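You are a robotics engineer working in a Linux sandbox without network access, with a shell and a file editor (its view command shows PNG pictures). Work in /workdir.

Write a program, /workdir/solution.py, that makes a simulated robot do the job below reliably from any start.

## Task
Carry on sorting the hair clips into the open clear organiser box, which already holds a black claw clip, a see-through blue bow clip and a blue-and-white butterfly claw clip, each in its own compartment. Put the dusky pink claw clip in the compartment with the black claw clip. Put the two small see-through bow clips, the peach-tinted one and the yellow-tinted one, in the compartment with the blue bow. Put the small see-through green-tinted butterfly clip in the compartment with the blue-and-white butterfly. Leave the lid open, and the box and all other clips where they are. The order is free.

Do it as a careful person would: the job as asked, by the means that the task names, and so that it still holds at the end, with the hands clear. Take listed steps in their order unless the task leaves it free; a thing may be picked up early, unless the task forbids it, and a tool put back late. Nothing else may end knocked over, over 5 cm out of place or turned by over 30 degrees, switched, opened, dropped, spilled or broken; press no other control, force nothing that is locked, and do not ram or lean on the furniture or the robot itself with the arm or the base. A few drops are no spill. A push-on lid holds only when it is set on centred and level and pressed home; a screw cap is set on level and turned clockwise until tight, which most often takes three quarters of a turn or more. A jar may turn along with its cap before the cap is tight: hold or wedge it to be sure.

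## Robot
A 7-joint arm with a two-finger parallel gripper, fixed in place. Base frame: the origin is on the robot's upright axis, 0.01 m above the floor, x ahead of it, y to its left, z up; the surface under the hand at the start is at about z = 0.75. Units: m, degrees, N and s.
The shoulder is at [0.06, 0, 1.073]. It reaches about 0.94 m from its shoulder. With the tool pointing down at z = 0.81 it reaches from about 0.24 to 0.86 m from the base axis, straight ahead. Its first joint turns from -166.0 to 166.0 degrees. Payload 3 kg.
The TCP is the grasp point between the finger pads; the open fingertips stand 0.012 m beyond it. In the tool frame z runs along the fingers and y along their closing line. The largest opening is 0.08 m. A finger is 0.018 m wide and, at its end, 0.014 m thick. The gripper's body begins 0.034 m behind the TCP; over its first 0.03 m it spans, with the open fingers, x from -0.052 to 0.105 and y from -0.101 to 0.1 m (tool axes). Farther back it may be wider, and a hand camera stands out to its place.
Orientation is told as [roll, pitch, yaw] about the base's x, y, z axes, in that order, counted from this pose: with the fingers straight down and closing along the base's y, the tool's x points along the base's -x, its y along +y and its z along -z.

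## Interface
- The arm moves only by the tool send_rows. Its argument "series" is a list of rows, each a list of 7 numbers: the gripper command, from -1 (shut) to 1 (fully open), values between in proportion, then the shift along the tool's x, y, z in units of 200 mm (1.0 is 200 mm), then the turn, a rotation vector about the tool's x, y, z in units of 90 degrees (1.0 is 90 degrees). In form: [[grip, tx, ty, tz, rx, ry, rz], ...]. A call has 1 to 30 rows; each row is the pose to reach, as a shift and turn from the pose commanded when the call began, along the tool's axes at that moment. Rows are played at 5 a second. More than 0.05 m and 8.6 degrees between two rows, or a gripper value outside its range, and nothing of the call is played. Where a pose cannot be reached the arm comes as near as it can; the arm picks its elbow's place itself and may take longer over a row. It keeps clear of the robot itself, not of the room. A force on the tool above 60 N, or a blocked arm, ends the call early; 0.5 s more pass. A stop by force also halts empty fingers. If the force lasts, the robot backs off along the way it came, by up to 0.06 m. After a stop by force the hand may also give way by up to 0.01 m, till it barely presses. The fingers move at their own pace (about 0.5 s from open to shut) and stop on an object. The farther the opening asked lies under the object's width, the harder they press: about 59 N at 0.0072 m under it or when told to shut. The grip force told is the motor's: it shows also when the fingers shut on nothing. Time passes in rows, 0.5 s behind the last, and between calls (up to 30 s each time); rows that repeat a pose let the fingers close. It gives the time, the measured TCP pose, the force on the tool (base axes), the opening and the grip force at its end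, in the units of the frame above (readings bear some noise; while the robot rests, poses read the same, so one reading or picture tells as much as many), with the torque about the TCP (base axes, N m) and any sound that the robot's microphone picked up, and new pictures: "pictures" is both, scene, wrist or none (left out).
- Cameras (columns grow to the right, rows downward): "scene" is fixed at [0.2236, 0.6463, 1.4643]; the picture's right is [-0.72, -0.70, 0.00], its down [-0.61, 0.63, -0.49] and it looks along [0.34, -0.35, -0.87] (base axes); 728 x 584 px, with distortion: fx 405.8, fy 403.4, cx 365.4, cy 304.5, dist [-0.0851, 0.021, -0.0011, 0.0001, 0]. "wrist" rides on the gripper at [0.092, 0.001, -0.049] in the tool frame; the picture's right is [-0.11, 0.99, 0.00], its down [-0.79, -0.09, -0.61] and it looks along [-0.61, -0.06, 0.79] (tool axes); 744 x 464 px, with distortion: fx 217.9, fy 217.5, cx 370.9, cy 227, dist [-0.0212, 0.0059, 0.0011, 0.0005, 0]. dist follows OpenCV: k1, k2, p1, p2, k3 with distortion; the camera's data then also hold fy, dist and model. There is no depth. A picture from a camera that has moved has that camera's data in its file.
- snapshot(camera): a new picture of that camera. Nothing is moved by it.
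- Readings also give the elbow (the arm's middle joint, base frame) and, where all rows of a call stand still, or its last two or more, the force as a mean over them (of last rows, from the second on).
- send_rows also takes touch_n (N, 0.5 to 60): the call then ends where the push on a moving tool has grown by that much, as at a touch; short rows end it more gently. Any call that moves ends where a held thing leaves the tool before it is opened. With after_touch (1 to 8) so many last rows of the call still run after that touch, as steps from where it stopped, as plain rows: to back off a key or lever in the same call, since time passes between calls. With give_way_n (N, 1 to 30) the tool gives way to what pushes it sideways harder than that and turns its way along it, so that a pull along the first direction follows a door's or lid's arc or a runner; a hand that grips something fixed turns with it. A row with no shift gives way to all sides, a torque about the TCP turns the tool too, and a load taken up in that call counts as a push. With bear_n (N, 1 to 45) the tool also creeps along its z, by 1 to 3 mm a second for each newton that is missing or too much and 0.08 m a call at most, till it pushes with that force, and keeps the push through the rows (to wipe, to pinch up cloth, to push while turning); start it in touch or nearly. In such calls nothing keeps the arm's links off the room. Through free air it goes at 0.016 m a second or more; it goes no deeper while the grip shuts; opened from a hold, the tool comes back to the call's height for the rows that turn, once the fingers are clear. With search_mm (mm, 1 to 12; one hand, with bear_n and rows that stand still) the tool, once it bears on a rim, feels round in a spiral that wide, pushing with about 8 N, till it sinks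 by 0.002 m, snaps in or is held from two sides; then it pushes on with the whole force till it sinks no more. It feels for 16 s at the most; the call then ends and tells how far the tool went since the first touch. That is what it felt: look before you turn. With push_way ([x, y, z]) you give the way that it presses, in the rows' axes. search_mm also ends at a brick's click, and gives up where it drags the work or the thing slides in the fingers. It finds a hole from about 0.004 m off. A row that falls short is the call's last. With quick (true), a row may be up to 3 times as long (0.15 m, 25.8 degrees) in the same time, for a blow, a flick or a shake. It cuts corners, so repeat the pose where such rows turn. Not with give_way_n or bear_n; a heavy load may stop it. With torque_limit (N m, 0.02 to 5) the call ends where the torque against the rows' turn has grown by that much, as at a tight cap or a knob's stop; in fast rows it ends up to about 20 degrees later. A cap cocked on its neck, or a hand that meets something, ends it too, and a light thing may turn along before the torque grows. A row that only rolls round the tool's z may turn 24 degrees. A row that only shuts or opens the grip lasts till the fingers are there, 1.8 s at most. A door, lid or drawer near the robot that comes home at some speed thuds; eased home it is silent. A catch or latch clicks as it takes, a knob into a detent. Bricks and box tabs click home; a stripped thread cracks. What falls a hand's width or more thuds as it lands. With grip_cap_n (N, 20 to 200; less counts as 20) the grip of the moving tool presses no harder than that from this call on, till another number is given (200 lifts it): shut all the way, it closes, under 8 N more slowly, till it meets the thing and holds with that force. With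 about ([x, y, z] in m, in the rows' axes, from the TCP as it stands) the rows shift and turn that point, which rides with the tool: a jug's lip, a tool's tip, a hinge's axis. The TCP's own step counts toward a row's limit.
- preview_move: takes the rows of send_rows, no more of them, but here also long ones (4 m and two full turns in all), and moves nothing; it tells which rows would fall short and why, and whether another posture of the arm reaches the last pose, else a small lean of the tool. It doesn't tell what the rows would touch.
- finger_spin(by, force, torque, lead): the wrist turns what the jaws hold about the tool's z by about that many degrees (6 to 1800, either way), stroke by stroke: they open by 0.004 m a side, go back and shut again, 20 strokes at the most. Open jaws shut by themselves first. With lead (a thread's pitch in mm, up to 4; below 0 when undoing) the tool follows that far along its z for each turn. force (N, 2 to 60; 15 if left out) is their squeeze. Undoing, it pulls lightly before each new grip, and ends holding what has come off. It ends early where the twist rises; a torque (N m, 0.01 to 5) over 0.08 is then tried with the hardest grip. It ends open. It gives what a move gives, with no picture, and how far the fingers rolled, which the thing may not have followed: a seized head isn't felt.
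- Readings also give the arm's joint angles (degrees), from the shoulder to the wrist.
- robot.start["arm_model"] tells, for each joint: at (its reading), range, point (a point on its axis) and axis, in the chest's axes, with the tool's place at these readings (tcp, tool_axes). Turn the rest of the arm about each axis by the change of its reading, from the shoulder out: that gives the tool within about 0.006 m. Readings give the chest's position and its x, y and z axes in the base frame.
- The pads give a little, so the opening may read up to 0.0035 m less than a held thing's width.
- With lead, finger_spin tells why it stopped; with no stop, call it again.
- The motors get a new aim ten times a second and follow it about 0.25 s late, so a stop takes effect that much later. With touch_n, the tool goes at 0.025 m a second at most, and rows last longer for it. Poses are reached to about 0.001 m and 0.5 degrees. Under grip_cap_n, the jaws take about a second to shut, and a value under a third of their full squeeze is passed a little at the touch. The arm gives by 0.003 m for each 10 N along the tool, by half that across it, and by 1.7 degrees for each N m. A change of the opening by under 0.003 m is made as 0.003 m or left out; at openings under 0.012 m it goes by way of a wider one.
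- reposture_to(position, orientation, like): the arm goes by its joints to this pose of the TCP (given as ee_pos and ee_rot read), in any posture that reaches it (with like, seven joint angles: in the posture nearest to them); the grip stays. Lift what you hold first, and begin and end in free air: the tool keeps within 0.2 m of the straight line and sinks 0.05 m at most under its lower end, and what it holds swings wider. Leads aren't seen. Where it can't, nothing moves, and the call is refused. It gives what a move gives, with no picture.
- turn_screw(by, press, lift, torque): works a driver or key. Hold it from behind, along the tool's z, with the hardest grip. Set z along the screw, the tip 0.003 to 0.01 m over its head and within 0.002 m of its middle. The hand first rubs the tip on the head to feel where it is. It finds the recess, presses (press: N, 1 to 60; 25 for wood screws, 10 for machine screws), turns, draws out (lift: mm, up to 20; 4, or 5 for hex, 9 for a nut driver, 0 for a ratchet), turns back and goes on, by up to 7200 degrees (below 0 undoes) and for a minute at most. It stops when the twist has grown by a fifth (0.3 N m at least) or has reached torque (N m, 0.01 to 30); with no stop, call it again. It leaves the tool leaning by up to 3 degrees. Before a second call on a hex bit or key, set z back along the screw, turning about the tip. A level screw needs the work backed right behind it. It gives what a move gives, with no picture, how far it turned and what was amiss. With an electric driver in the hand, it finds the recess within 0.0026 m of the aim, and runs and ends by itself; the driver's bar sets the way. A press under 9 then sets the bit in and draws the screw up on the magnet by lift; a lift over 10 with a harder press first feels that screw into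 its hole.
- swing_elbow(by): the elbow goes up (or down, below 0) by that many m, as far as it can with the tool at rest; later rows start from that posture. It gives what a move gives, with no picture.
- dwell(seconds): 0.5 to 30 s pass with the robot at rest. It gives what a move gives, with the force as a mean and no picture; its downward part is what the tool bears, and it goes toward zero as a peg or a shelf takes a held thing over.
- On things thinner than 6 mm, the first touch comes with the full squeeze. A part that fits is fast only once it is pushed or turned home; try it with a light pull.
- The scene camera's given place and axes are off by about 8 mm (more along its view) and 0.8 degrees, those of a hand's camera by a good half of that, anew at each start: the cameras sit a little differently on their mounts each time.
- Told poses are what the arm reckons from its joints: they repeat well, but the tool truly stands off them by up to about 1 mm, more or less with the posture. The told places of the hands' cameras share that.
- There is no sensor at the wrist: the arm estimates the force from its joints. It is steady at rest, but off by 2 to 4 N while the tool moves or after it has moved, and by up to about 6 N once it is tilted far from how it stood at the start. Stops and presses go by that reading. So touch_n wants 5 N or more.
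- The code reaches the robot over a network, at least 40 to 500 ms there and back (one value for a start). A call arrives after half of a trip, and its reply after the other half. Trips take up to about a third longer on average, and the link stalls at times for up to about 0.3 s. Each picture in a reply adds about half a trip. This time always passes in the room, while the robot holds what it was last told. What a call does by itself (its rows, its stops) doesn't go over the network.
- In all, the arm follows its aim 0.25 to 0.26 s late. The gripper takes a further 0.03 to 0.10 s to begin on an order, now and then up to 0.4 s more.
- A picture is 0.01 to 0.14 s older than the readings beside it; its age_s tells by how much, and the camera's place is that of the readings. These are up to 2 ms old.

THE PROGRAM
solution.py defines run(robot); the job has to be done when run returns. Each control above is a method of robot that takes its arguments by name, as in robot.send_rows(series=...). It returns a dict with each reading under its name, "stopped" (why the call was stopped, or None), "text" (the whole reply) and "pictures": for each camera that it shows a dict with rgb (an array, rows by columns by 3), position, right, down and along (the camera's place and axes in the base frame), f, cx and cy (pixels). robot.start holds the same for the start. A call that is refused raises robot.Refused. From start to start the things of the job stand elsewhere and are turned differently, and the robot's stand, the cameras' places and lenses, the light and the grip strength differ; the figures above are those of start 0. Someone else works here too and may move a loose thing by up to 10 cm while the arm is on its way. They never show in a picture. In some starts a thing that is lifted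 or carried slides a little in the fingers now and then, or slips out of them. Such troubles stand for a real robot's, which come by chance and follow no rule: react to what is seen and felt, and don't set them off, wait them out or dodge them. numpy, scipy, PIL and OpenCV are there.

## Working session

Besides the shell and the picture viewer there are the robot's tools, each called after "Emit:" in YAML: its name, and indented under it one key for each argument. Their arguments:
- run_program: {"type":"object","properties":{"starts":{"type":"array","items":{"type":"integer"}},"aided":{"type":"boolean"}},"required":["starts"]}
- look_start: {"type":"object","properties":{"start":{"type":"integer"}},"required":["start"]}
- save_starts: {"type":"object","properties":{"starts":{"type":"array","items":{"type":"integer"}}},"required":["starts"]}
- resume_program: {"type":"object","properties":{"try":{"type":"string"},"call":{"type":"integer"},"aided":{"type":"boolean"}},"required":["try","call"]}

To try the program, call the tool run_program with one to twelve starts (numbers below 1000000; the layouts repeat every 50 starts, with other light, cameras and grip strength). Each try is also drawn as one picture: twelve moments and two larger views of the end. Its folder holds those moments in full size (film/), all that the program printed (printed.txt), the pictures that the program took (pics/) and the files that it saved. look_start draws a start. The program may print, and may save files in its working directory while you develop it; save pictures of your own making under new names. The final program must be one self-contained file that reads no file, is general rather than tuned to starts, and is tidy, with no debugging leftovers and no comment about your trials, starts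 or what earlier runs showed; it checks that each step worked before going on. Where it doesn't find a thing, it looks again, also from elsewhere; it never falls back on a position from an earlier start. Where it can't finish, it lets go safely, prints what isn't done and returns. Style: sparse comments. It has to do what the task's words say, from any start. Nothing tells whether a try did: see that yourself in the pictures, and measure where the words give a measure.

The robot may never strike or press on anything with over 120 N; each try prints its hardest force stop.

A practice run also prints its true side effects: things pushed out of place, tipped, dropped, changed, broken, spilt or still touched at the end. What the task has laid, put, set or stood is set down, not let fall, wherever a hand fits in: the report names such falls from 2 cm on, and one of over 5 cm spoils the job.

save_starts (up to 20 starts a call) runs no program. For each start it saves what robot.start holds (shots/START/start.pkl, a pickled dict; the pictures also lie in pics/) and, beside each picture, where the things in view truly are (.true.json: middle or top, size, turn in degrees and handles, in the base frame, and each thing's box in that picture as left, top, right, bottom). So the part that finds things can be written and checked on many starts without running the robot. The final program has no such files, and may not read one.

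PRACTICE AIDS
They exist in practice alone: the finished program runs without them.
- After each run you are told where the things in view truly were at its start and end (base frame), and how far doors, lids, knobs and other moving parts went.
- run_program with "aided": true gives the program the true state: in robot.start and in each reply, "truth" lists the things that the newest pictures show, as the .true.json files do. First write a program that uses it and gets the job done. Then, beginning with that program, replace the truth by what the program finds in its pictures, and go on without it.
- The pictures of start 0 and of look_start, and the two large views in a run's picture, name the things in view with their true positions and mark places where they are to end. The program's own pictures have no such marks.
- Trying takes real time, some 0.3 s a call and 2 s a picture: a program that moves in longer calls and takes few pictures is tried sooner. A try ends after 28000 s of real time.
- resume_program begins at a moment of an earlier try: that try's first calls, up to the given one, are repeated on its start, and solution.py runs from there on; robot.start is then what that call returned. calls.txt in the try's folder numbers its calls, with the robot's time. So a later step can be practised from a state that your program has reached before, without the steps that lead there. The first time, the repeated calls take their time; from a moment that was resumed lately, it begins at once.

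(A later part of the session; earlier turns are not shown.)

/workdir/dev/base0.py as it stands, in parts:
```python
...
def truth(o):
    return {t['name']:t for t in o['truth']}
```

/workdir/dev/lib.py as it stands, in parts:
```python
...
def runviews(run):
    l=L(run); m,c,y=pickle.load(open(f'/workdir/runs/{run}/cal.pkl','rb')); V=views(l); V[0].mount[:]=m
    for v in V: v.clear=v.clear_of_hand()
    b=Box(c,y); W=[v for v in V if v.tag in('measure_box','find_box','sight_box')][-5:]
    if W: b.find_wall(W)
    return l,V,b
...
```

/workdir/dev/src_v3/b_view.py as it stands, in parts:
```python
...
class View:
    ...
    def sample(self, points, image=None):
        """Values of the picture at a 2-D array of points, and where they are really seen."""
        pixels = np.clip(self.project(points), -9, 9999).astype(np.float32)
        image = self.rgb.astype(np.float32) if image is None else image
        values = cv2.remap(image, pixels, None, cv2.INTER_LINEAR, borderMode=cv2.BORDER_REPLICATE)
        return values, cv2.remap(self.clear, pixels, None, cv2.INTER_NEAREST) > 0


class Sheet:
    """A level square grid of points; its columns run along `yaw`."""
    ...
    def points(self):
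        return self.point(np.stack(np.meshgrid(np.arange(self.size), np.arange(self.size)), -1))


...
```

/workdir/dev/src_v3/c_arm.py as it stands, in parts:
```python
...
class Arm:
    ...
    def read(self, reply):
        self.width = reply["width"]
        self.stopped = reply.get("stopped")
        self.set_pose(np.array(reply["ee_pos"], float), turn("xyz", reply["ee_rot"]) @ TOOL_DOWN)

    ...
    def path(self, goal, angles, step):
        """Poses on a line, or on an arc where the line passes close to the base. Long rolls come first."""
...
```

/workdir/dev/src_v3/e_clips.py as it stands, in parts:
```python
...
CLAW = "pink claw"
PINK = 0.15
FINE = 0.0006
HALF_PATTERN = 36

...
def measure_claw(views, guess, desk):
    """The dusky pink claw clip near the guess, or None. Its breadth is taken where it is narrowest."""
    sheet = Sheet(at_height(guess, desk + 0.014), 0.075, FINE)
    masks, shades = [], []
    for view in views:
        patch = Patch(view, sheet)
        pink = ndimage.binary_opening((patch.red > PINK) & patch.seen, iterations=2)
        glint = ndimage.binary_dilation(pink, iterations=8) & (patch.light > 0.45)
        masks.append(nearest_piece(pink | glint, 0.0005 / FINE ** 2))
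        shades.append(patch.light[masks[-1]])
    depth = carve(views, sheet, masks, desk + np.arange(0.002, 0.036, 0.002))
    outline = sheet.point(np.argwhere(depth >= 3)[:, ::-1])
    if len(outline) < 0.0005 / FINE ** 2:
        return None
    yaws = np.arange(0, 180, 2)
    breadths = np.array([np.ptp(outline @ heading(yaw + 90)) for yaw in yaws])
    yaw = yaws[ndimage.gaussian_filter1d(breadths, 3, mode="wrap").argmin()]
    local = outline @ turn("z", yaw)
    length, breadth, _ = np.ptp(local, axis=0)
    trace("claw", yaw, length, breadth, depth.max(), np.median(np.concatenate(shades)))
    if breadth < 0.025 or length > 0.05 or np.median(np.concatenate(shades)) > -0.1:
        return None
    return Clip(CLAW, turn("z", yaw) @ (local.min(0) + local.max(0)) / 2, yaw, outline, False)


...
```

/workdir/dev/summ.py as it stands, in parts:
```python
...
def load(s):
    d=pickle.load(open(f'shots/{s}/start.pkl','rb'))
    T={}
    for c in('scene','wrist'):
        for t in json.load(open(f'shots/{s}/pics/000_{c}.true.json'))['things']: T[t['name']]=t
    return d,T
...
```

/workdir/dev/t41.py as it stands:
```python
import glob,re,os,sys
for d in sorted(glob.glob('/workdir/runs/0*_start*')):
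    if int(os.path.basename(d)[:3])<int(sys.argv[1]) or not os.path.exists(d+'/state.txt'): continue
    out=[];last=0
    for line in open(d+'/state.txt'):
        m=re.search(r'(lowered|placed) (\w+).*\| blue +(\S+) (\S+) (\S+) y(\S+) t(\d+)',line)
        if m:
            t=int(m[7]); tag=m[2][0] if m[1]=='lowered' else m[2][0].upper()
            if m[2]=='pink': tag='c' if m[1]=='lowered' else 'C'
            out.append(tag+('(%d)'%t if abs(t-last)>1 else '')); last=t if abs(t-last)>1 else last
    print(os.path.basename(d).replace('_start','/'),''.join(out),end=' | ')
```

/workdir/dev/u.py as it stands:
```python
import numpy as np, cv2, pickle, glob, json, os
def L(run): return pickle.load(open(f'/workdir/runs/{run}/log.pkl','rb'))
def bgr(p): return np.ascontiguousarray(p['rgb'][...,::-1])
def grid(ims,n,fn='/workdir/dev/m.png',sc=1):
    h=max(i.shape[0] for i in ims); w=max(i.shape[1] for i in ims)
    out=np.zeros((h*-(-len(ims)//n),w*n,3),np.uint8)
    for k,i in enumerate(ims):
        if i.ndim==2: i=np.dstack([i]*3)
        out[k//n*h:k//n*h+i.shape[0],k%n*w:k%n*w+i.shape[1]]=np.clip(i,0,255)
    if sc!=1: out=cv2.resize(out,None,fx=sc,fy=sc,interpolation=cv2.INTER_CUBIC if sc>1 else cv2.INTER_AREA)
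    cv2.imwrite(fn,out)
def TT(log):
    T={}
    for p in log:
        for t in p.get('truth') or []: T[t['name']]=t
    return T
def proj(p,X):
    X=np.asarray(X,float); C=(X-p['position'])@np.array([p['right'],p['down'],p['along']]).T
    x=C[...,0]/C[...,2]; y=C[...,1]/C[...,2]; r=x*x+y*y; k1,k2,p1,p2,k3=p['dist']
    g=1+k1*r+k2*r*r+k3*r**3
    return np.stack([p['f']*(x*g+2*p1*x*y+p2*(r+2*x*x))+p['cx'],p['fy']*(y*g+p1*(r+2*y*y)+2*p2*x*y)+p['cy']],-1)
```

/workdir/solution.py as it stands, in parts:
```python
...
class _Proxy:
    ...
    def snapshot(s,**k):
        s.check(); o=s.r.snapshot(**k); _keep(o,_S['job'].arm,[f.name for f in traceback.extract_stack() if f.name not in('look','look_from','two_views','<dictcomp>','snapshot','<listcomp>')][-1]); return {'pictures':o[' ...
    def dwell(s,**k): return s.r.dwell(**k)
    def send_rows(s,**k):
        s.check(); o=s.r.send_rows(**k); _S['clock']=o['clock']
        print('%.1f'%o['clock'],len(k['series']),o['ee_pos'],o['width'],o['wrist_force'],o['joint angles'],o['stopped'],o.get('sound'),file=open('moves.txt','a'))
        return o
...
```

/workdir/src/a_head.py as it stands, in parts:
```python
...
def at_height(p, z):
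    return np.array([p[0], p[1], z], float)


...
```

```bash
cd /workdir; tail -22 runs/026_start211/calls.txt | cut -c1-140; tail -16 runs/026_start211/moves.txt | cut -c1-90; tail -22 runs/024_start128/calls.txt | cut -c1-100 | head -12; python3 - <<'EOF'
import pickle
l=pickle.load(open('/workdir/runs/026_start211/log.pkl','rb'))
for t in l[76]['truth']:
    if any(k in t['name'] for k in('claw','blue bow','clear org')): print(t)
EOF
```

```text
197 383.9 s send_rows
198 386.7 s send_rows
199 386.9 s snapshot
200 388.6 s send_rows
201 390.4 s send_rows
202 391.5 s send_rows
203 393.1 s send_rows
204 393.3 s snapshot
205 395.1 s send_rows
206 401.1 s send_rows
207 401.3 s snapshot
208 403.3 s send_rows
209 404.3 s send_rows
210 407.6 s send_rows
211 409.2 s send_rows
212 411.0 s send_rows
213 414.6 s send_rows
214 416.1 s send_rows
215 417.1 s send_rows
216 417.3 s snapshot
217 418.4 s snapshot
218 420.5 s send_rows
386.7 6 [0.6311, 0.453, 0.7942] 0.0355 [-0.5, 0.2, 0.4] [39.0, 52.8, -0.7, 79.5, 0.8, 47.7
388.6 4 [0.6315, 0.4533, 0.8325] 0.0355 [-1.4, 0.8, -1.7] [38.8, 48.8, -0.5, 80.5, 0.5, 50
390.4 5 [0.6521, 0.3361, 0.8329] 0.0355 [-0.4, 0.5, -0.2] [30.9, 40.4, -1.5, 95.9, 1.3, 43
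391.5 2 [0.6522, 0.3357, 0.8574] 0.0355 [-0.2, -0.5, -2.0] [30.9, 37.9, -1.5, 96.1, 1.1, 4
393.1 4 [0.7538, 0.3214, 0.8582] 0.0355 [0.7, -0.4, -1.0] [26.6, 54.3, -2.7, 66.6, 2.5, 59
395.1 1 [0.7541, 0.3209, 0.8579] 0.0355 [0.5, -0.3, -1.3] [26.6, 54.3, -2.8, 66.6, 2.5, 59
401.1 26 [0.754, 0.3216, 0.8071] 0.0355 [-0.2, 0.1, 1.8] [26.3, 59.4, -2.2, 65.1, 2.5, 55.
403.3 3 [0.754, 0.3216, 0.8074] 0.0377 [-0.2, 0.2, 1.9] [26.3, 59.3, -2.2, 65.1, 2.5, 55.7
404.3 1 [0.7538, 0.3214, 0.8125] 0.0377 [-0.6, -1.9, -0.1] [26.2, 58.7, -2.2, 65.3, 2.5, 5
407.6 6 [0.7539, 0.3215, 0.8125] 0.0 [-0.6, -1.9, 0.1] [26.2, 58.8, -2.2, 65.3, 2.5, 56.1,
409.2 3 [0.7539, 0.3215, 0.8125] 0.0389 [-0.6, -1.7, -0.1] [26.2, 58.8, -2.2, 65.3, 2.5, 5
411.0 5 [0.7537, 0.3215, 0.8577] 0.0389 [1.2, 1.5, -0.8] [26.2, 54.3, -2.0, 66.4, 2.1, 59.
414.6 6 [0.7538, 0.3216, 0.8578] 0.0 [1.5, 1.4, -0.9] [26.2, 54.4, -2.1, 66.4, 2.1, 59.4, 
416.1 3 [0.7538, 0.3216, 0.8578] 0.0299 [1.4, 1.5, -0.8] [26.2, 54.4, -2.1, 66.4, 2.1, 59.
417.1 1 [0.7539, 0.3204, 0.8579] 0.0299 [1.4, 1.5, 0.6] [26.1, 54.2, -2.1, 66.6, 2.1, 59.3
420.5 6 [0.7531, 0.3207, 0.961] 0.0801 [0.3, 1.1, -1.1] [25.7, 47.1, -1.5, 63.7, 1.4, 69.2
120 191.8 s send_rows
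121 194.0 s send_rows
122 194.1 s snapshot
123 195.6 s send_rows
124 196.9 s send_rows
125 197.9 s send_rows
126 199.3 s send_rows
127 199.4 s snapshot
128 200.4 s send_rows
129 205.4 s send_rows
130 205.5 s snapshot
131 206.8 s send_rows
{'name': 'pink claw hair clip', 'centre': [0.754, 0.321, 0.781], 'size': [0.037, 0.016, 0.032], 'yaw': -17.0, 'tilt': 104, 'foot_top_z': [0.769, 0.793]}
{'name': 'pink claw hair clip jaw', 'centre': [0.754, 0.323, 0.795], 'handles': [[0.758, 0.337, 0.79]], 'moves': 'turns', 'axis': [-0.96, 0.29, -0.02], 'pivot': [0.756, 0.327, 0.786], 'now': -0.0, 'shut_open': [0.0, 52.0]}
{'name': 'black claw hair clip jaw', 'centre': [0.788, 0.317, 0.779], 'handles': [[0.8, 0.315, 0.779]], 'moves': 'turns', 'axis': [0.16, 0.99, 0.0], 'pivot': [0.791, 0.317, 0.774], 'now': -0.0, 'shut_open': [0.0, 52.0]}
{'name': 'black claw hair clip', 'centre': [0.786, 0.318, 0.77], 'size': [0.03, 0.011, 0.029], 'yaw': -99.0, 'tilt': 97, 'foot_top_z': [0.763, 0.778]}
{'name': 'blue bow hair clip', 'centre': [0.768, 0.245, 0.774], 'size': [0.041, 0.03, 0.011], 'yaw': -101.0, 'tilt': 8, 'foot_top_z': [0.765, 0.782]}
{'name': 'blue bow hair clip jaw', 'centre': [0.77, 0.246, 0.768], 'handles': [[0.772, 0.257, 0.769]], 'moves': 'turns', 'axis': [0.98, -0.19, 0.0], 'pivot': [0.771, 0.251, 0.771], 'now': -0.0, 'shut_open': [0.0, 24.0]}
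{'name': 'clear organiser box', 'centre': [0.745, 0.229, 0.79], 'size': [0.23, 0.106, 0.055], 'yaw': -98.0, 'tilt': 0, 'foot_top_z': [0.762, 0.817]}
```

```bash
cd /workdir && cat > dev/ex12.py <<'EOF'
import numpy as np
def run(robot):
    def show(tag):
        T={t['name']:t for t in robot.snapshot(camera='wrist')['truth']}
        print(tag,' | '.join('%s %d %d %d y%d t%d'%(n[:5],*np.round(np.array(T[n]['centre'])*1e3),T[n]['yaw'],T[n]['tilt']) for n in('clear organiser box','blue bow hair clip','pink claw hair clip','black claw hair clip') if n in T))
    show('0')
    robot.dwell(seconds=10); show('wait')
    g=.0388/.04-1
    robot.send_rows(series=[[g,0,0,0,0,0,0]]*3); show('open')
    robot.dwell(seconds=5); show('wait')
    robot.send_rows(series=[[g,0,0,-.03,0,0,0]]); show('up')
    robot.send_rows(series=[[-1,0,0,0,0,0,0]]*6); show('shut')
    robot.send_rows(series=[[g,0,0,0,0,0,0]]*3); show('open')
EOF
cp dev/ex12.py solution.py
```

```text
(no output)
```

Emit:
resume_program:
  try: "026_start211"
  call: 207
  aided: true

```text
start 211: the program ran to its end; ended at 429 s after 13 calls; force stops 0; side effects: clip blue tipped; green butterfly hair clip was let fall 3 cm into its place; picture: runs/027_start211/film.png
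truly, at the start (base frame, m): pink claw hair clip middle [0.631, 0.452, 0.768], turned -12.0 degrees; organiser box first compartment top [0.761, 0.321, 0.765], turned -98.0 degrees; peach bow hair clip middle [0.575, 0.354, 0.769], turned -94.0 degrees; organiser box third compartment top [0.75, 0.246, 0.765], turned -98.0 degrees; green butterfly hair clip middle [0.629, 0.34, 0.769], turned 147.0 degrees; organiser box fifth compartment top [0.74, 0.172, 0.765], turned -98.0 degrees; yellow bow hair clip middle [0.477, 0.325, 0.769], turned 63.0 degrees; white plush rabbit middle [0.573, 0.033, 0.779]; cotton bud tub lid middle [0.676, -0.302, 0.847], turned -153.0 degrees; pink plush hair clip jaw middle [0.664, 0.051, 0.796], turned to -0.0 degrees (shut 0.0, open 24.0); pink plush hair clip middle [0.668, 0.052, 0.792], turned 4.0 degrees; pink plush middle [0.671, 0.062, 0.775]; silver bow hair clip middle [0.496, 0.124, 0.769], turned -78.0 degrees; cotton bud tub middle [0.676, -0.302, 0.806], turned -153.0 degrees; green mouse mat middle [0.738, -0.104, 0.763], turned -91.0 degrees; red sweet tin lid middle [0.776, -0.289, 0.851], turned -143.0 degrees
truly, at the end (base frame, m): pink claw hair clip middle [0.753, 0.32, 0.771], turned -16.0 degrees; organiser box first compartment top [0.761, 0.321, 0.765], turned -98.0 degrees; peach bow hair clip middle [0.736, 0.242, 0.771], turned 177.0 degrees; organiser box third compartment top [0.75, 0.247, 0.765], turned -98.0 degrees; green butterfly hair clip middle [0.71, 0.175, 0.771], turned -144.0 degrees; organiser box fifth compartment top [0.739, 0.173, 0.765], turned -98.0 degrees; yellow bow hair clip middle [0.738, 0.256, 0.773], turned -6.0 degrees; pink claw hair clip jaw middle [0.754, 0.323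, 0.785], turned to -0.0 degrees (shut 0.0, open 52.0); black claw hair clip jaw middle [0.788, 0.317, 0.779], turned to -0.0 degrees (shut 0.0, open 52.0); black claw hair clip middle [0.786, 0.318, 0.77], turned -99.0 degrees; yellow bow hair clip jaw middle [0.737, 0.253, 0.768], turned to -0.0 degrees (shut 0.0, open 24.0); blue bow hair clip jaw middle [0.776, 0.248, 0.772], turned to -0.0 degrees (shut 0.0, open 24.0); blue bow hair clip middle [0.777, 0.245, 0.777], turned -123.0 degrees; peach bow hair clip jaw middle [0.736, 0.237, 0.767], turned to -0.0 degrees (shut 0.0, open 24.0); clear organiser box middle [0.744, 0.229, 0.79], turned -98.0 degrees; yellow box handle middle [0.826, 0.217, 0.793], turned to 0.4 degrees (shut 0.0, open 90.0)
truly, parts that move: pink plush hair clip jaw turns from 0 (shut) to 24 (open) degrees: -0 at the start, -0 to -0 on the way, -0 at the end; blue butterfly claw hair clip jaw turns from 0 (shut) to 52 (open) degrees: -0 at the start, -0 to -0 on the way, -0 at the end; frosted flat hair clip jaw turns from 0 (shut) to 26 (open) degrees: -0 at the start, -0 to -0 on the way, -0 at the end; pink flat hair clip jaw turns from 0 (shut) to 26 (open) degrees: -0 at the start, -0 to -0 on the way, -0 at the end; yellow box handle turns from 0 (shut) to 90 (open) degrees: 0.3 at the start, 0.3 to 0.4 on the way, 0.4 at the end; organiser box lid turns from 0 (shut) to 194 (open) degrees: 194 at the start, 194 to 194 on the way, 194 at the end; black claw hair clip jaw turns from 0 (shut) to 52 (open) degrees: -0 at the start, -0 to -0 on the way, -0 at the end; organiser box latch turns from 0 (shut) to 100 (open) degrees: 70 at the start, 70 to 70 on the way, 70 at the end
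0 clear 745 229 790 y-98 t0 | blue  772 245 779 y-112 t40 | pink  754 321 781 y-17 t104 | black 786 318 770 y-99 t97
wait clear 745 229 790 y-98 t0 | blue  775 244 779 y-109 t42 | pink  754 321 781 y-17 t104 | black 786 318 770 y-99 t97
open clear 744 229 790 y-98 t0 | blue  777 245 777 y-123 t41 | pink  753 320 771 y-16 t104 | black 786 318 770 y-99 t97
wait clear 744 229 790 y-98 t0 | blue  777 245 777 y-123 t41 | pink  753 320 771 y-16 t104 | black 786 318 770 y-99 t97
up clear 744 229 790 y-98 t0 | blue  777 245 777 y-123 t41 | pink  753 320 771 y-16 t104 | black 786 318 770 y-99 t97
shut clear 744 229 790 y-98 t0 | blue  777 245 777 y-123 t41 | pink  753 320 771 y-16 t104 | black 786 318 770 y-99 t97
open clear 744 229 790 y-98 t0 | blue  777 245 777 y-123 t41 | pink  753 320 771 y-16 t104 | black 786 318 770 y-99 t97
```

```bash
cd /workdir && cat > dev/ex12.py <<'EOF'
import numpy as np
def run(robot):
    last=[None]
    def show(tag):
        o=robot.snapshot(camera='wrist'); T={t['name']:t for t in o['truth']}
        s=' | '.join('%s %d %d %d y%d t%d'%(n[:5],*np.round(np.array(T[n]['centre'])*1e3),T[n]['yaw'],T[n]['tilt']) for n in('clear organiser box','blue bow hair clip','peach bow hair clip','yellow bow hair clip','black claw hair clip') if n in T)
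        if s!=last[0]: print(tag,s)
        last[0]=s
    show('0')
    for k in range(4): robot.dwell(seconds=30); show('wait%d'%k)
    for k in range(10):
        o=robot.send_rows(series=[[-1,0,0,.0125,0,0,0],[-1,0,0,.025,0,0,0]]); show('down %.4f %.1f'%(o['ee_pos'][2],o['clock']))
    for k in range(30): show('hold%d'%k); robot.dwell(seconds=.5)
    g=.0388/.04-1
    robot.send_rows(series=[[g,0,0,0,0,0,0]]); show('open')
    for k in range(30): show('free%d'%k)
EOF
cp dev/ex12.py solution.py
```

```text
(no output)
```

Emit:
resume_program:
  try: "026_start211"
  call: 205
  aided: true

```text
start 211: the program ran to its end; ended at 599 s after 121 calls; force stops 0; side effects: the hand isn't clear of claw pink; green butterfly hair clip was let fall 3 cm into its place; picture: runs/028_start211/film.png
truly, at the start (base frame, m): pink claw hair clip middle [0.631, 0.452, 0.768], turned -12.0 degrees; organiser box first compartment top [0.761, 0.321, 0.765], turned -98.0 degrees; peach bow hair clip middle [0.575, 0.354, 0.769], turned -94.0 degrees; organiser box third compartment top [0.75, 0.246, 0.765], turned -98.0 degrees; green butterfly hair clip middle [0.629, 0.34, 0.769], turned 147.0 degrees; organiser box fifth compartment top [0.74, 0.172, 0.765], turned -98.0 degrees; yellow bow hair clip middle [0.477, 0.325, 0.769], turned 63.0 degrees; white plush rabbit middle [0.573, 0.033, 0.779]; cotton bud tub lid middle [0.676, -0.302, 0.847], turned -153.0 degrees; pink plush hair clip jaw middle [0.664, 0.051, 0.796], turned to -0.0 degrees (shut 0.0, open 24.0); pink plush hair clip middle [0.668, 0.052, 0.792], turned 4.0 degrees; pink plush middle [0.671, 0.062, 0.775]; silver bow hair clip middle [0.496, 0.124, 0.769], turned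 -78.0 degrees; cotton bud tub middle [0.676, -0.302, 0.806], turned -153.0 degrees; green mouse mat middle [0.738, -0.104, 0.763], turned -91.0 degrees; red sweet tin lid middle [0.776, -0.289, 0.851], turned -143.0 degrees
truly, at the end (base frame, m): pink claw hair clip middle [0.753, 0.321, 0.771], turned -8.0 degrees; organiser box first compartment top [0.761, 0.321, 0.765], turned -98.0 degrees; peach bow hair clip middle [0.736, 0.242, 0.771], turned 177.0 degrees; organiser box third compartment top [0.75, 0.247, 0.765], turned -98.0 degrees; organiser box fifth compartment top [0.739, 0.173, 0.765], turned -98.0 degrees; yellow bow hair clip middle [0.738, 0.256, 0.773], turned -6.0 degrees; pink claw hair clip jaw middle [0.753, 0.324, 0.785], turned to -0.0 degrees (shut 0.0, open 52.0); black claw hair clip jaw middle [0.788, 0.317, 0.779], turned to -0.0 degrees (shut 0.0, open 52.0); black claw hair clip middle [0.786, 0.318, 0.77], turned -97.0 degrees; yellow bow hair clip jaw middle [0.737, 0.253, 0.768], turned to -0.0 degrees (shut 0.0, open 24.0); blue bow hair clip jaw middle [0.775, 0.247, 0.772], turned to -0.0 degrees (shut 0.0, open 24.0); blue bow hair clip middle [0.773, 0.245, 0.778], turned -107.0 degrees; peach bow hair clip jaw middle [0.736, 0.237, 0.767], turned to -0.0 degrees (shut 0.0, open 24.0); clear organiser box middle [0.744, 0.229, 0.79], turned -98.0 degrees; yellow box handle middle [0.826, 0.217, 0.793], turned to 0.4 degrees (shut 0.0, open 90.0); organiser box lid middle [0.851, 0.214, 0.794], turned to 194.0 degrees (shut 0.0, open 194.0)
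truly, parts that move: pink plush hair clip jaw turns from 0 (shut) to 24 (open) degrees: -0 at the start, -0 to -0 on the way, -0 at the end; blue butterfly claw hair clip jaw turns from 0 (shut) to 52 (open) degrees: -0 at the start, -0 to -0 on the way, -0 at the end; frosted flat hair clip jaw turns from 0 (shut) to 26 (open) degrees: -0 at the start, -0 to -0 on the way, -0 at the end; pink flat hair clip jaw turns from 0 (shut) to 26 (open) degrees: -0 at the start, -0 to -0 on the way, -0 at the end; yellow box handle turns from 0 (shut) to 90 (open) degrees: 0.3 at the start, 0.3 to 0.4 on the way, 0.4 at the end; organiser box lid turns from 0 (shut) to 194 (open) degrees: 194 at the start, 194 to 194 on the way, 194 at the end; black claw hair clip jaw turns from 0 (shut) to 52 (open) degrees: -0 at the start, -0 to -0 on the way, -0 at the end; organiser box latch turns from 0 (shut) to 100 (open) degrees: 70 at the start, 70 to 70 on the way, 70 at the end
0 clear 744 228 790 y-98 t0 | blue  768 245 773 y-101 t1 | peach 737 241 771 y177 t35 | yello 738 256 773 y-6 t44 | black 781 318 770 y-101 t97
down 0.8178 532.0 clear 744 228 790 y-98 t0 | blue  768 245 773 y-101 t2 | peach 737 241 771 y177 t35 | yello 738 256 773 y-6 t44 | black 781 318 770 y-101 t97
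down 0.8119 533.6 clear 745 229 790 y-98 t0 | blue  773 245 778 y-107 t27 | peach 737 241 771 y177 t35 | yello 738 256 773 y-6 t44 | black 782 318 770 y-101 t97
down 0.8065 535.2 clear 745 229 790 y-98 t0 | blue  773 245 778 y-107 t27 | peach 737 242 771 y177 t35 | yello 738 256 773 y-6 t44 | black 786 318 770 y-99 t97
open clear 744 229 790 y-98 t0 | blue  773 245 778 y-107 t27 | peach 736 242 771 y177 t35 | yello 738 256 773 y-6 t44 | black 786 318 770 y-97 t97
```

```bash
cd /workdir; grep -n -E " 10[3-7]\.[0-9] s" runs/026_start211/calls.txt; grep -E "lowered" runs/024_start128/state.txt | head -2 | cut -c1-100; cat > dev/ex12.py <<'EOF'
import numpy as np
from scipy.spatial.transform import Rotation
def run(robot):
    last=[None]
    def show(tag):
        o=robot.snapshot(camera='wrist'); T={t['name']:t for t in o['truth']}
        s=' | '.join('%s %d %d %d y%d t%d'%(n[:5],*np.round(np.array(T[n]['centre'])*1e3),T[n]['yaw'],T[n]['tilt']) for n in('clear organiser box','blue bow hair clip') if n in T)
        if s!=last[0]: print(tag,s)
        last[0]=s; return T
    T=show('0'); y=np.radians(T['clear organiser box']['yaw']+90); v=np.array([np.cos(y),np.sin(y),0])
    o=robot.dwell(seconds=.5); R=Rotation.from_euler('xyz',o['ee_rot'],degrees=True).as_matrix()@np.diag([-1,1,-1])
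    robot.send_rows(series=[[-1,*(np.array([0,0,.004])@R/.2),0,0,0]])
    for k in range(9):
        o=robot.send_rows(series=[[-1,*(-v*.0006*j@R/.2),0,0,0] for j in(1,2)]); show('side %d %.1f'%(k,o['clock']))
    for k in range(6): robot.dwell(seconds=.5); show('hold%d'%k)
    g=(o['width']+.0033)/.04-1
    robot.send_rows(series=[[-1,*(v*.002@R/.2),0,0,0]])
    robot.send_rows(series=[[g,0,0,0,0,0,0]]*3); show('open')
    robot.send_rows(series=[[g,0,0,-.05*j,0,0,0] for j in range(1,6)]); print(show('up')['peach bow hair clip'])
EOF
cp dev/ex12.py solution.py
```

```text
50:50 104.7 s send_rows
51:51 105.0 s snapshot
52:52 106.7 s send_rows
53:53 107.8 s send_rows
  71 p16 lowered peach bow [-0.0006 -0.0043 0.0195] 0.0239 None | inhand [ 1. -0.  6.] y0 t0 | clear
 116 p23 lowered green butterfly [-0.0001 -0.0138 0.0381] 0.0205 None | inhand [ 1. -0.  6.] y0 t0 |
```

Emit:
resume_program:
  try: "026_start211"
  call: 51
  aided: true

```text
start 211: the program ran to its end; ended at 137 s after 38 calls; force stops 0; side effects: clip blue tipped; picture: runs/029_start211/film.png
truly, at the start (base frame, m): pink claw hair clip middle [0.631, 0.452, 0.768], turned -12.0 degrees; organiser box first compartment top [0.761, 0.321, 0.765], turned -98.0 degrees; peach bow hair clip middle [0.575, 0.354, 0.769], turned -94.0 degrees; organiser box third compartment top [0.75, 0.246, 0.765], turned -98.0 degrees; green butterfly hair clip middle [0.629, 0.34, 0.769], turned 147.0 degrees; organiser box fifth compartment top [0.74, 0.172, 0.765], turned -98.0 degrees; yellow bow hair clip middle [0.477, 0.325, 0.769], turned 63.0 degrees; white plush rabbit middle [0.573, 0.033, 0.779]; cotton bud tub lid middle [0.676, -0.302, 0.847], turned -153.0 degrees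; pink plush hair clip jaw middle [0.664, 0.051, 0.796], turned to -0.0 degrees (shut 0.0, open 24.0); pink plush hair clip middle [0.668, 0.052, 0.792], turned 4.0 degrees; pink plush middle [0.671, 0.062, 0.775]; silver bow hair clip middle [0.496, 0.124, 0.769], turned -78.0 degrees; cotton bud tub middle [0.676, -0.302, 0.806], turned -153.0 degrees; green mouse mat middle [0.738, -0.104, 0.763], turned -91.0 degrees; red sweet tin lid middle [0.776, -0.289, 0.851], turned -143.0 degrees
truly, at the end (base frame, m): pink claw hair clip middle [0.631, 0.452, 0.768], turned -12.0 degrees; organiser box first compartment top [0.748, 0.326, 0.765], turned -96.0 degrees; peach bow hair clip middle [0.724, 0.258, 0.771], turned -178.0 degrees; organiser box third compartment top [0.74, 0.252, 0.765], turned -96.0 degrees; green butterfly hair clip middle [0.629, 0.34, 0.769], turned 147.0 degrees; organiser box fifth compartment top [0.732, 0.177, 0.765], turned -96.0 degrees; yellow bow hair clip middle [0.423, 0.368, 0.769], turned 55.0 degrees; clear organiser box middle [0.735, 0.233, 0.79], turned -96.0 degrees; blue bow hair clip middle [0.766, 0.25, 0.778], turned -118.0 degrees; blue bow hair clip jaw middle [0.765, 0.253, 0.772], turned to -0.0 degrees (shut 0.0, open 24.0); peach bow hair clip jaw middle [0.724, 0.254, 0.767], turned to -0.0 degrees (shut 0.0, open 24.0); blue butterfly claw hair clip jaw middle [0.747, 0.175, 0.789], turned to -0.0 degrees (shut 0.0, open 52.0); yellow box handle middle [0.817, 0.224, 0.793], turned to 0.4 degrees (shut 0.0, open 90.0); blue butterfly claw hair clip middle [0.747, 0.174, 0.775], turned -116.0 degrees; black claw hair clip jaw middle [0.775, 0.322, 0.779], turned to -0.0 degrees (shut 0.0, open 52.0); black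 claw hair clip middle [0.773, 0.322, 0.77], turned -99.0 degrees
truly, parts that move: pink plush hair clip jaw turns from 0 (shut) to 24 (open) degrees: -0 at the start, -0 to -0 on the way, -0 at the end; blue butterfly claw hair clip jaw turns from 0 (shut) to 52 (open) degrees: -0 at the start, -0 to -0 on the way, -0 at the end; frosted flat hair clip jaw turns from 0 (shut) to 26 (open) degrees: -0 at the start, -0 to -0 on the way, -0 at the end; pink flat hair clip jaw turns from 0 (shut) to 26 (open) degrees: -0 at the start, -0 to -0 on the way, -0 at the end; yellow box handle turns from 0 (shut) to 90 (open) degrees: 0.3 at the start, 0.3 to 0.4 on the way, 0.4 at the end; organiser box lid turns from 0 (shut) to 194 (open) degrees: 194 at the start, 194 to 194 on the way, 194 at the end; black claw hair clip jaw turns from 0 (shut) to 52 (open) degrees: -0 at the start, -0 to -0 on the way, -0 at the end; organiser box latch turns from 0 (shut) to 100 (open) degrees: 70 at the start, 70 to 70 on the way, 70 at the end
0 clear 745 228 790 y-98 t0 | blue  768 245 773 y-101 t0
side 6 118.2 clear 744 228 790 y-98 t0 | blue  767 245 773 y-101 t1
side 7 119.8 clear 742 229 790 y-98 t0 | blue  765 245 773 y-100 t4
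side 8 121.4 clear 742 231 790 y-98 t0 | blue  766 248 778 y-107 t27
open clear 735 233 790 y-96 t0 | blue  766 250 778 y-118 t39
{'name': 'peach bow hair clip', 'centre': [0.724, 0.258, 0.771], 'size': [0.03, 0.026, 0.01], 'yaw': -178.0, 'tilt': 35, 'foot_top_z': [0.76, 0.783]}
```

```bash
cd /workdir; for r in 016 023 024 025 026; do echo -n "$r: "; cat runs/${r}_*/state.txt | grep "shut pink" | sed -E 's/.*claw ([0-9.]+) .*inhand \[(.*)\] y(.*) t(.*)/\1[\2]y\3/; s/\. */ /g; s/0 0//' | tr '\n' ';'; echo; done; for r in 024 025 026; do echo -n "$r final: "; cat runs/${r}_*/state.txt | grep "placed pink" | sed -E 's/.*pink +(-?[0-9]+ -?[0-9]+ [0-9]+ y.*)/\1/' | tr '\n' ';'; echo; done; grep -h "lowered pink" runs/026_start20[28]/state.txt | sed -E 's/stopped in row ([0-9]+): the force.*commanded po/F\1/' | cut -c1-200; python3 - <<'EOF'
import sys; sys.path.insert(0,'/workdir/dev')
from lib import *
l,V,box=runviews('026_start201')
idx=[i for i,v in enumerate(V) if v.tag in('views_from_above',)][-4:]
ims=[]
for i in idx:
    t=V[i].truth['pink claw hair clip']; sh=Sheet(at_height(t['centre'],box.centre[2]+.02),.03,.0002,t['yaw'])
    ims.append(V[i].sample(sh.points())[0][::-1].astype(np.uint8))
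a=np.hstack(ims)
i=[i for i,v in enumerate(V) if v.tag=='look_in'][-3]
b=cv2.resize(V[i].rgb[150:400,220:520],None,fx=2,fy=2,interpolation=cv2.INTER_CUBIC)
i=[i for i,v in enumerate(V) if v.tag=='look_in'][-2]
c=cv2.resize(V[i].rgb[150:400,220:520],None,fx=2,fy=2,interpolation=cv2.INTER_CUBIC)
im=np.vstack([a[:,:1200],np.hstack([b,c])]); cv2.imwrite('/workdir/dev/m.png',im[...,::-1])
EOF
```

```text
016: 356[ 2 0 20 ]y-7;359[ 0 -1 20 ]y-2;358[-0 1 21 ]y-5;354[ 3 -1 20 ]y-8;357[ 2 -1 19 ]y-6;
023: 358[ 3 0 20 ]y-6;357[ 2 -1 20 ]y-6;358[ 3 -0 20 ]y-4;358[ 3 -1 19 ]y-5;357[-0 1 19 ]y-5;357[ 2 -1 20 ]y-6;356[ 2 -0 20 ]y-8;359[ 2 -1 21 ]y-5;356[ 1 -0 20 ]y-7;355[ 1 -0 19 ]y-8;359[ 2 -0 19 ]y-12;
024: 357[ 1 -0 21 ]y-4;356[ 2 -0 20 ]y-6;356[ 1 -1 19 ]y-6;355[ 2 -0 20 ]y-7;357[ 2 -0 21 ]y-7;356[ 2 0 19 ]y-8;355[ 3 -1 19 ]y-8;357[ 2 0 19 ]y-3;356[ 1 -1 20 ]y-6;356[ 1 0 20 ]y-7;355[ 2 -0 20 ]y-9;357[ 2 0 20 ]y-6;
025: 356[ 3 -1 27 ]y-6;357[ 2 -1 27 ]y-6;356[ 2 -1 27 ]y-3;353[ 3 -0 27 ]y-8;356[ 2 -0 27 ]y-6;356[ 2 -0 26 ]y-6;357[ 1 0 26 ]y-5;355[ 2 0 27 ]y-8;
026: 358[ 2 -2 27 ]y-5;354[ 1 -1 27 ]y-8;354[ 3 -1 27 ]y-7;346[-1 -1 27 ]y-14;357[ 2 -0 26 ]y-7;359[ 1 -1 27 ]y-3;347[-1 -0 28 ]y-12;355[ 2 -1 27 ]y-7;354[ 2 -0 26 ]y-9;355[ 2 -1 26 ]y-6;0[-7 7 32 ]y-34;359[ 2 -1 28 ]y-3;356[ 2 -1 27 ]y-6;356[ 2 -1 27 ]y-5;355[ 1 0 26 ]y-8;
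024 final: -92 -10 14 y89 t108;-92 -13 9 y85 t104;-92 -9 16 y88 t108;-91 -12 9 y83 t104;-92 -10 8 y82 t104;-92 -13 9 y84 t104;-91 -8 15 y85 t106;-91 -10 14 y88 t109;-91 -12 10 y86 t104;-92 -10 9 y88 t104;-91 -10 14 y81 t100;-91 -15 9 y86 t104;
025 final: -92 -10 9 y86 t104;-92 -9 9 y91 t104;-92 -9 9 y85 t104;-91 -13 15 y90 t107;-92 -8 9 y86 t104;-91 -9 10 y85 t104;-92 -8 9 y84 t104;-92 -9 9 y82 t104;
026 final: -92 -8 8 y89 t104;-91 -7 8 y82 t104;-92 -5 17 y79 t97;-91 -9 10 y84 t104;-91 -10 9 y81 t104;-92 -9 9 y89 t104;-91 -9 9 y83 t104;-91 -9 9 y85 t104;-92 -8 14 y89 t106;-92 -11 9 y84 t104;-92 -8 9 y91 t104;-92 -9 9 y83 t104;
 209 p39 lowered pink claw [-0.0000 -0.0079 0.0625] 0.0346 F4s | inhand [-1.  0. 27.] y-14 t103 | clear -1 -3 28 y-0 t0 | blue  -20 21 16 y-1 t28 | pink  -95 -7 48 y76 t103
 218 p40 lowered pink claw [0.0023 -0.0072 0.0423] 0.0346 F5s | inhand [-1. -0. 28.] y-14 t103 | clear -1 -3 28 y-0 t0 | blue  -20 21 16 y-1 t28 | pink  -93 -7 27 y76 t103
 246 p44 lowered pink claw [0.0000 -0.0069 0.0392] 0.0359 F26 | inhand [ 2. -0. 27.] y-3 t104 | clear 0 -3 26 y0 t0 | blue  -20 19 14 y-7 t27 | pink  -92 -6 24 y86 t104
```

View /workdir/dev/m.png

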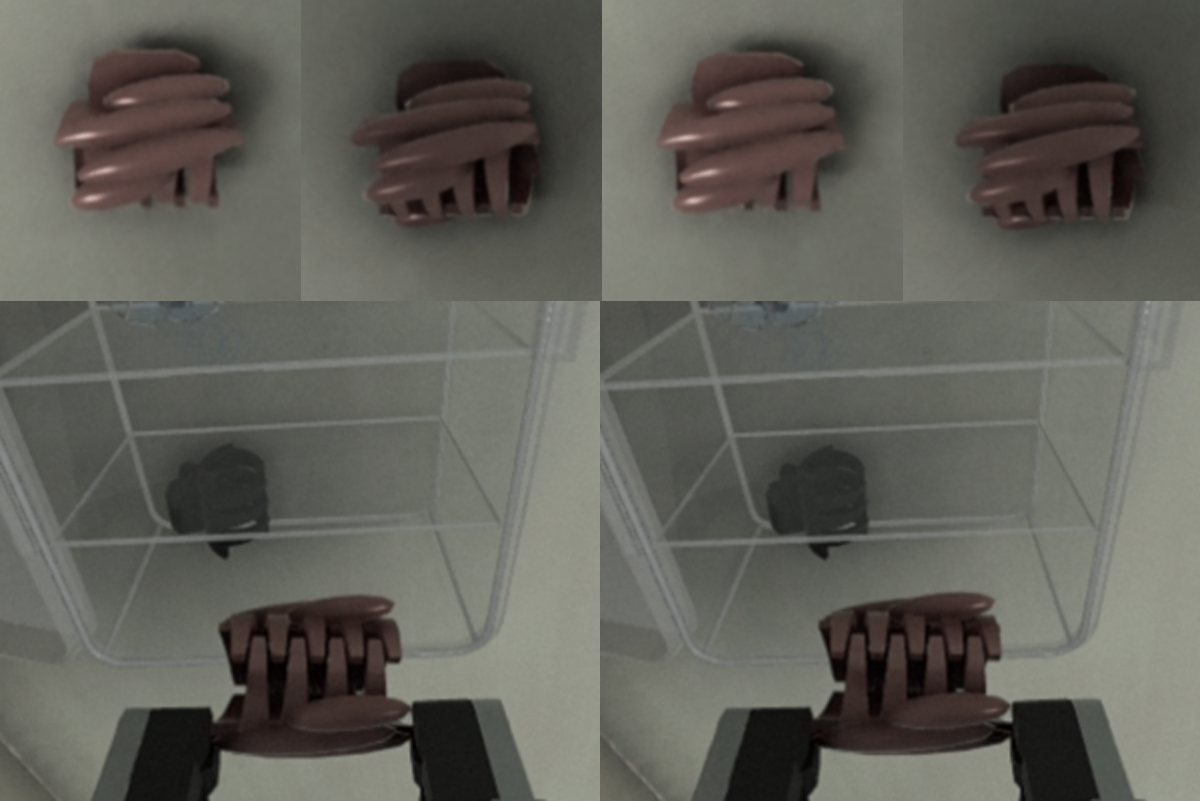

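```bash
cd /workdir && python3 - <<'EOF'
p='src/e_clips.py'; s=open(p).read()
s=s.replace('''    """The dusky pink claw clip near the guess, or None. Its breadth is taken where it is narrowest."""''','''    """The dusky pink claw clip near the guess, or None. It looks narrowest across its slanted ribs."""''')
s=s.replace('''mode="wrap").argmin()]''','''mode="wrap").argmin()] - RIB_SLANT''')
s=s.replace('''PINK = 0.15
''','''PINK = 0.15
RIB_SLANT = 6
''')
open(p,'w').write(s)
EOF
cat dev/ex10.py dev/ex11.py; for d in runs/020_*; do tail -40 $d/state.txt | grep -v -E "match|lead|box|sweep|homes" | cut -c1-110 | head -0; done; ls runs/020_start104; grep -h -i -E "stuck" runs/020_*/*.txt | cut -c1-130 | head -30
```

```text
def run(robot):
    _S.update(log=[],robot=robot,aided=False); end=time.time()+1100
    arm=Arm(robot); arm.calls_left=2000; T={}
    def see(cam='wrist'):
        o=robot.snapshot(camera=cam); now={t['name'].replace(' hair clip',''):t for t in o['truth']}; T.update(now); return now
    T.update({t['name'].replace(' hair clip',''):t for t in robot.start['truth']})
    desk=T[CLAW]['centre'][2]-.0062; out=open('exp.txt','w'); rng=np.random.default_rng(int(desk*1e4))
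    def pick(n,dyaw,dx,h,tilt):
        t=T[n]; arm.opening=.047; c=at_height(t['centre'],desk+TIP)+dx*heading(t['yaw']); a=np.array([45+wrap(t['yaw']+dyaw-bearing(c)-45,180),0,0.])
        a=tool_angles(c,tool_axes(c,*a)@turn('x',tilt)); c=c-.006*at_height(tool_axes(c,*a)[:,2],0)
        if apart(c,arm.tcp)>.02: arm.rise(desk+.09); arm.move(c+.08*UP,a)
        else: arm.move(c+.02*UP,a)
        arm.move(c+.01*UP,a,step=.02); arm.feel(c-.005*UP,a); z=arm.tcp[2]; arm.rise(z+h); arm.jaws(0); return a,z
    def stuck(n):
        q=see().get(n); return bool(q and abs((q['centre']-arm.tcp)@arm.axes[:,2])<.014)
    def inbox(n,u):
        arm.jaws(0); arm.rise(desk+.12); see(); b=T['organiser box third compartment']; box=Box(at_height(b['top']+.01875*heading(b['yaw']),desk),b['yaw'])
        def pose(du,h,s=0):
            p=box.point([u+du,-.003,h]); return p,np.array([90+wrap(box.yaw-bearing(p)-90,180)+s,0,0.])
        arm.move(*pose(0,.1)); arm.move(*pose(0,.08)); arm.feel(*pose(0,.041)); w=arm.width; arm.jaws(w+.005)
        def rep(tag):
            s=stuck(n); q=T[n]; print('BOX',n[:3],tag,s,np.round(box.local(q['centre'])*1e3),q['tilt'],file=out,flush=True); return s
        s=rep('open %.4f'%w)
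        for du,st in ((.009,.004),(-.009,.004)):
            if s: arm.move(*pose(du,.041),step=st); s=rep('side %s'%du)
        arm.move(*pose(0,.041)); arm.rise(desk+.085)
        if s:
            arm.jaws(.06); y=(see()[n]['centre']-arm.tcp)@arm.axes[:,1]; p,a=pose(0,.085,-90); sg=np.sign(y*tool_axes(p,*a)[:,1]@box.axes[:,0])
            du=sg*(.01875-abs(y)-.003); arm.move(*pose(du,.075,-90))
            for h in (.06,.056,.052,.046):
                if s: arm.move(*pose(du,h,-90),step=.002,touch_n=25); s=rep('lever %.3f'%(arm.tcp[2]-desk))
            arm.rise(desk+.09); s=rep('up')
        return s
    A=[(90,0,h,0) for h in (0,.001,.0016,.0022,.0028,.0034)]+[(90,0,0,6),(90,0,0,-6),(102,0,.001,0),(78,0,.001,0),(102,0,.002,0),(78,0,.002,0),(90,.003,.002,0),(90,-.003,.002,0)]
    G=[(0,0,h,0) for h in (0,.001,.0016,.0022,.0028,.0034)]+[(0,0,0,5),(0,0,0,-5)]
    for n,u in zip((BUTTERFLY,*BOWS),MIDDLES[[5,1,3]]):
        V=[A[i] for i in rng.permutation(len(A))]
        V=G+V[:6] if n==BUTTERFLY else V+[(0,.007,.0022,0),(0,-.007,.0016,0)]
        for v in V:
            if time.time()>end: return
            see(); t0=T[n]['tilt']; a,z=pick(n,*v); w=arm.width; p=arm.tcp
            if w<.01: arm.jaws(.05); arm.rise(desk+.15); continue
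            arm.rise(p[2]+.002); robot.dwell(seconds=3); arm.jaws(w+.004); arm.rise(p[2]+.018); s='.'
            if stuck(n):
                p0=arm.tcp; ax=arm.axes; arm.send([(p0+.03*(j%2==0)*UP,ax) for j in range(6)],quick=True)
                s='N' if stuck(n) else 'k'
            print(n[:3],*v,'t%d'%t0,w,s,file=out,flush=True)
            if s=='N':
                if inbox(n,u): return
                break

_jaws=Arm.jaws; _pick=Job.pick; _n=collections.Counter()
def _p(s,clip,grasp):
    _n[clip.name]+=1; _S['lift']=clip.name!=CLAW and _n[clip.name]==1
    try: _pick(s,clip,grasp)
    finally: _S['lift']=False
def _j(s,o):
    if o==0 and _S.get('lift'): s.rise(s.tcp[2]+.0024)
    _jaws(s,o)
Job.pick=_p; Arm.jaws=_j
calls.txt
exp.txt
film
film.png
pics
printed.txt
solution.pytail: cannot open 'runs/020_start104/state.txt' for reading: No such file or directory
tail: cannot open 'runs/020_start115/state.txt' for reading: No such file or directory
tail: cannot open 'runs/020_start60/state.txt' for reading: No such file or directory
```

```bash
cd /workdir && for d in runs/020_*; do echo "== $d"; cat $d/exp.txt | tr '\n' ';' | sed 's/0\.0/./g'; echo; done; awk '$1>126 && $1<160' runs/026_start207/moves.txt | cut -c1-70
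```

```text
== runs/020_start104
pea 90 0 .022 0 t0 .291 .;pea 90 0 .016 0 t0 .288 .;pea 78 0 .02 0 t0 .283 .;pea 90 0 .034 0 t0 .288 .;pea 102 0 .01 0 t0 .286 .;pea 90 -.03 .02 0 t0 .288 .;pea 90 0 .01 0 t0 .288 .;pea 90 0 0 6 t35 .286 .;pea 90 0 0 0 t0 .288 .;pea 90 .03 .02 0 t35 .288 .;pea 102 0 .02 0 t0 .286 .;pea 78 0 .01 0 t35 .274 N;BOX pea open .283 True [-57.  -0.  33.] 5;BOX pea side .09 True [-47.  -0.  34.] 5;BOX pea side -.09 True [-67.  -1.  33.] 2;BOX pea lever .60 True [-38.  -2.  60.] 35;BOX pea lever .56 True [-37.  -2.  60.] 56;BOX pea lever .52 True [-36.  -3.  57.] 65;BOX pea lever .45 False [-33.  -1.  17.] 84;BOX pea up False [-33.  -1.  17.] 84;yel 90 0 .01 0 t0 .314 .;yel 90 0 0 0 t0 .314 .;yel 78 0 .01 0 t0 .311 .;yel 90 0 .016 0 t0 .314 .;yel 102 0 .01 0 t0 .311 .;yel 90 0 .022 0 t0 .314 .;yel 78 0 .02 0 t0 .314 k;yel 90 -.03 .02 0 t23 .311 N;BOX yel open .000 False [-289. -110.    7.] 0;
== runs/020_start115
gre 0 0 0 0 t0 .205 .;gre 0 0 .01 0 t0 .205 .;gre 0 0 .016 0 t0 .205 .;gre 0 0 .022 0 t0 .207 N;BOX gre open .205 True [94. -5. 34.] 0;BOX gre side .09 True [102.  -6.  34.] 8;BOX gre side -.09 True [84. -5. 35.] 10;BOX gre lever .60 True [78. -3. 57.] 25;BOX gre lever .56 True [74. -2. 57.] 63;BOX gre lever .51 False [88. 21.  9.] 41;BOX gre up False [88. 21.  9.] 41;pea 90 0 .028 0 t0 .288 .;pea 78 0 .02 0 t0 .284 .;pea 102 0 .01 0 t47 .286 .;pea 90 0 0 0 t0 .288 .;pea 90 .03 .02 0 t0 .288 .;pea 90 0 .01 0 t0 .288 .;pea 90 -.03 .02 0 t0 .288 .;pea 90 0 .016 0 t0 .288 .;pea 90 0 0 -6 t0 .286 k;pea 90 0 .022 0 t19 .288 .;pea 102 0 .02 0 t0 .286 .;pea 90 0 0 6 t0 .286 k;pea 78 0 .01 0 t18 .288 .;pea 90 0 .034 0 t0 .288 .;pea 0 .07 .022 0 t0 .238 N;BOX pea open .231 True [-50.  -1.  59.] 11;BOX pea side .09 False [-59. -17.   7.] 177;yel 90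 0 .01 0 t0 .312 .;yel 90 0 0 -6 t0 .31 k;yel 90 0 .022 0 t16 .315 .;yel 90 0 .034 0 t0 .312 .;yel 90 0 0 6 t0 .31 N;BOX yel open .059 False [22. -0. 17.] 57;
== runs/020_start60
gre 0 0 0 0 t0 .205 .;gre 0 0 .01 0 t0 .205 .;gre 0 0 .016 0 t0 .205 .;gre 0 0 .022 0 t0 .205 N;BOX gre open .205 True [94. -2. 32.] 1;BOX gre side .09 True [103.  -1.  33.] 2;BOX gre side -.09 True [85. -1. 33.] 4;BOX gre lever .67 False [93. 29.  8.] 177;BOX gre up False [93. 29.  8.] 177;pea 90 0 .028 0 t0 .288 .;pea 90 -.03 .02 0 t0 .285 .;pea 102 0 .01 0 t0 .285 .;pea 90 0 .022 0 t0 .285 .;pea 90 0 0 6 t0 .285 .;pea 90 0 .016 0 t0 .288 .;pea 90 0 .034 0 t0 .288 .;pea 78 0 .02 0 t0 .281 k;pea 90 0 0 -6 t23 .281 .;pea 90 .03 .02 0 t0 .285 .;pea 78 0 .01 0 t0 .283 .;pea 90 0 .01 0 t0 .288 .;pea 102 0 .02 0 t0 .283 .;pea 0 .07 .022 0 t0 .232 N;BOX pea open .230 True [-49.  -2.  59.] 20;BOX pea side .09 False [-55.   9.   8.] 177;yel 90 0 .01 0 t0 .313 .;yel 90 0 0 6 t0 .311 .;yel 102 0 .02 0 t16 .308 .;yel 90 -.03 .02 0 t44 .315 .;yel 78 0 .02 0 t44 .308 .;yel 90 0 .022 0 t0 .308 N;
126.3 1 [0.7562, 0.0111, 0.8437] 0.0293 [-2.9, 0.3, -0.5] [-19.8, 45.0
129.7 13 [0.7557, 0.0122, 0.8174] 0.0293 [-1.3, -1.4, 2.1] [-20.1, 48.
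131.2 3 [0.7558, 0.0122, 0.8177] 0.0324 [-1.2, -1.3, 2.1] [-20.1, 48.1
132.2 1 [0.7556, 0.012, 0.8232] 0.0324 [-4.0, -0.7, -1.5] [-20.3, 47.6
134.3 6 [0.7556, 0.012, 0.8232] 0.0293 [-4.0, -0.6, -1.3] [-20.3, 47.6
135.8 3 [0.7557, 0.012, 0.8232] 0.0324 [-4.0, -0.6, -1.4] [-20.3, 47.6
136.9 2 [0.7565, 0.0129, 0.8431] 0.0324 [-3.3, -1.1, -3.4] [-20.7, 45.
139.1 6 [0.7557, 0.0121, 0.8429] 0.0293 [-2.7, -1.9, -1.9] [-20.5, 45.
140.0 1 [0.7566, 0.0116, 0.843] 0.0293 [-2.4, -1.9, -1.6] [-20.9, 45.6
142.1 2 [0.7055, -0.0162, 0.8526] 0.0293 [-0.2, -0.2, -0.2] [-27.3, 37
143.7 3 [0.7059, -0.0157, 0.8527] 0.0503 [-0.7, -0.3, 0.8] [-27.2, 37.
148.0 18 [0.7057, -0.0161, 0.8175] 0.0503 [-1.7, -2.6, 0.0] [-25.8, 40
149.8 3 [0.7058, -0.016, 0.8177] 0.0663 [-1.5, -2.5, 0.1] [-25.8, 40.7
151.3 4 [0.7051, -0.0162, 0.8529] 0.0663 [-1.1, -1.3, -0.5] [-27.1, 36
155.7 6 [0.7051, -0.016, 0.8531] 0.0 [-1.1, -1.2, -0.5] [-27.1, 36.8, 
157.4 3 [0.7051, -0.016, 0.8531] 0.03 [-1.1, -1.2, -0.5] [-27.1, 36.8,
158.7 2 [0.755, 0.0116, 0.8426] 0.03 [-3.5, -3.1, -1.6] [-21.0, 45.5, 
```

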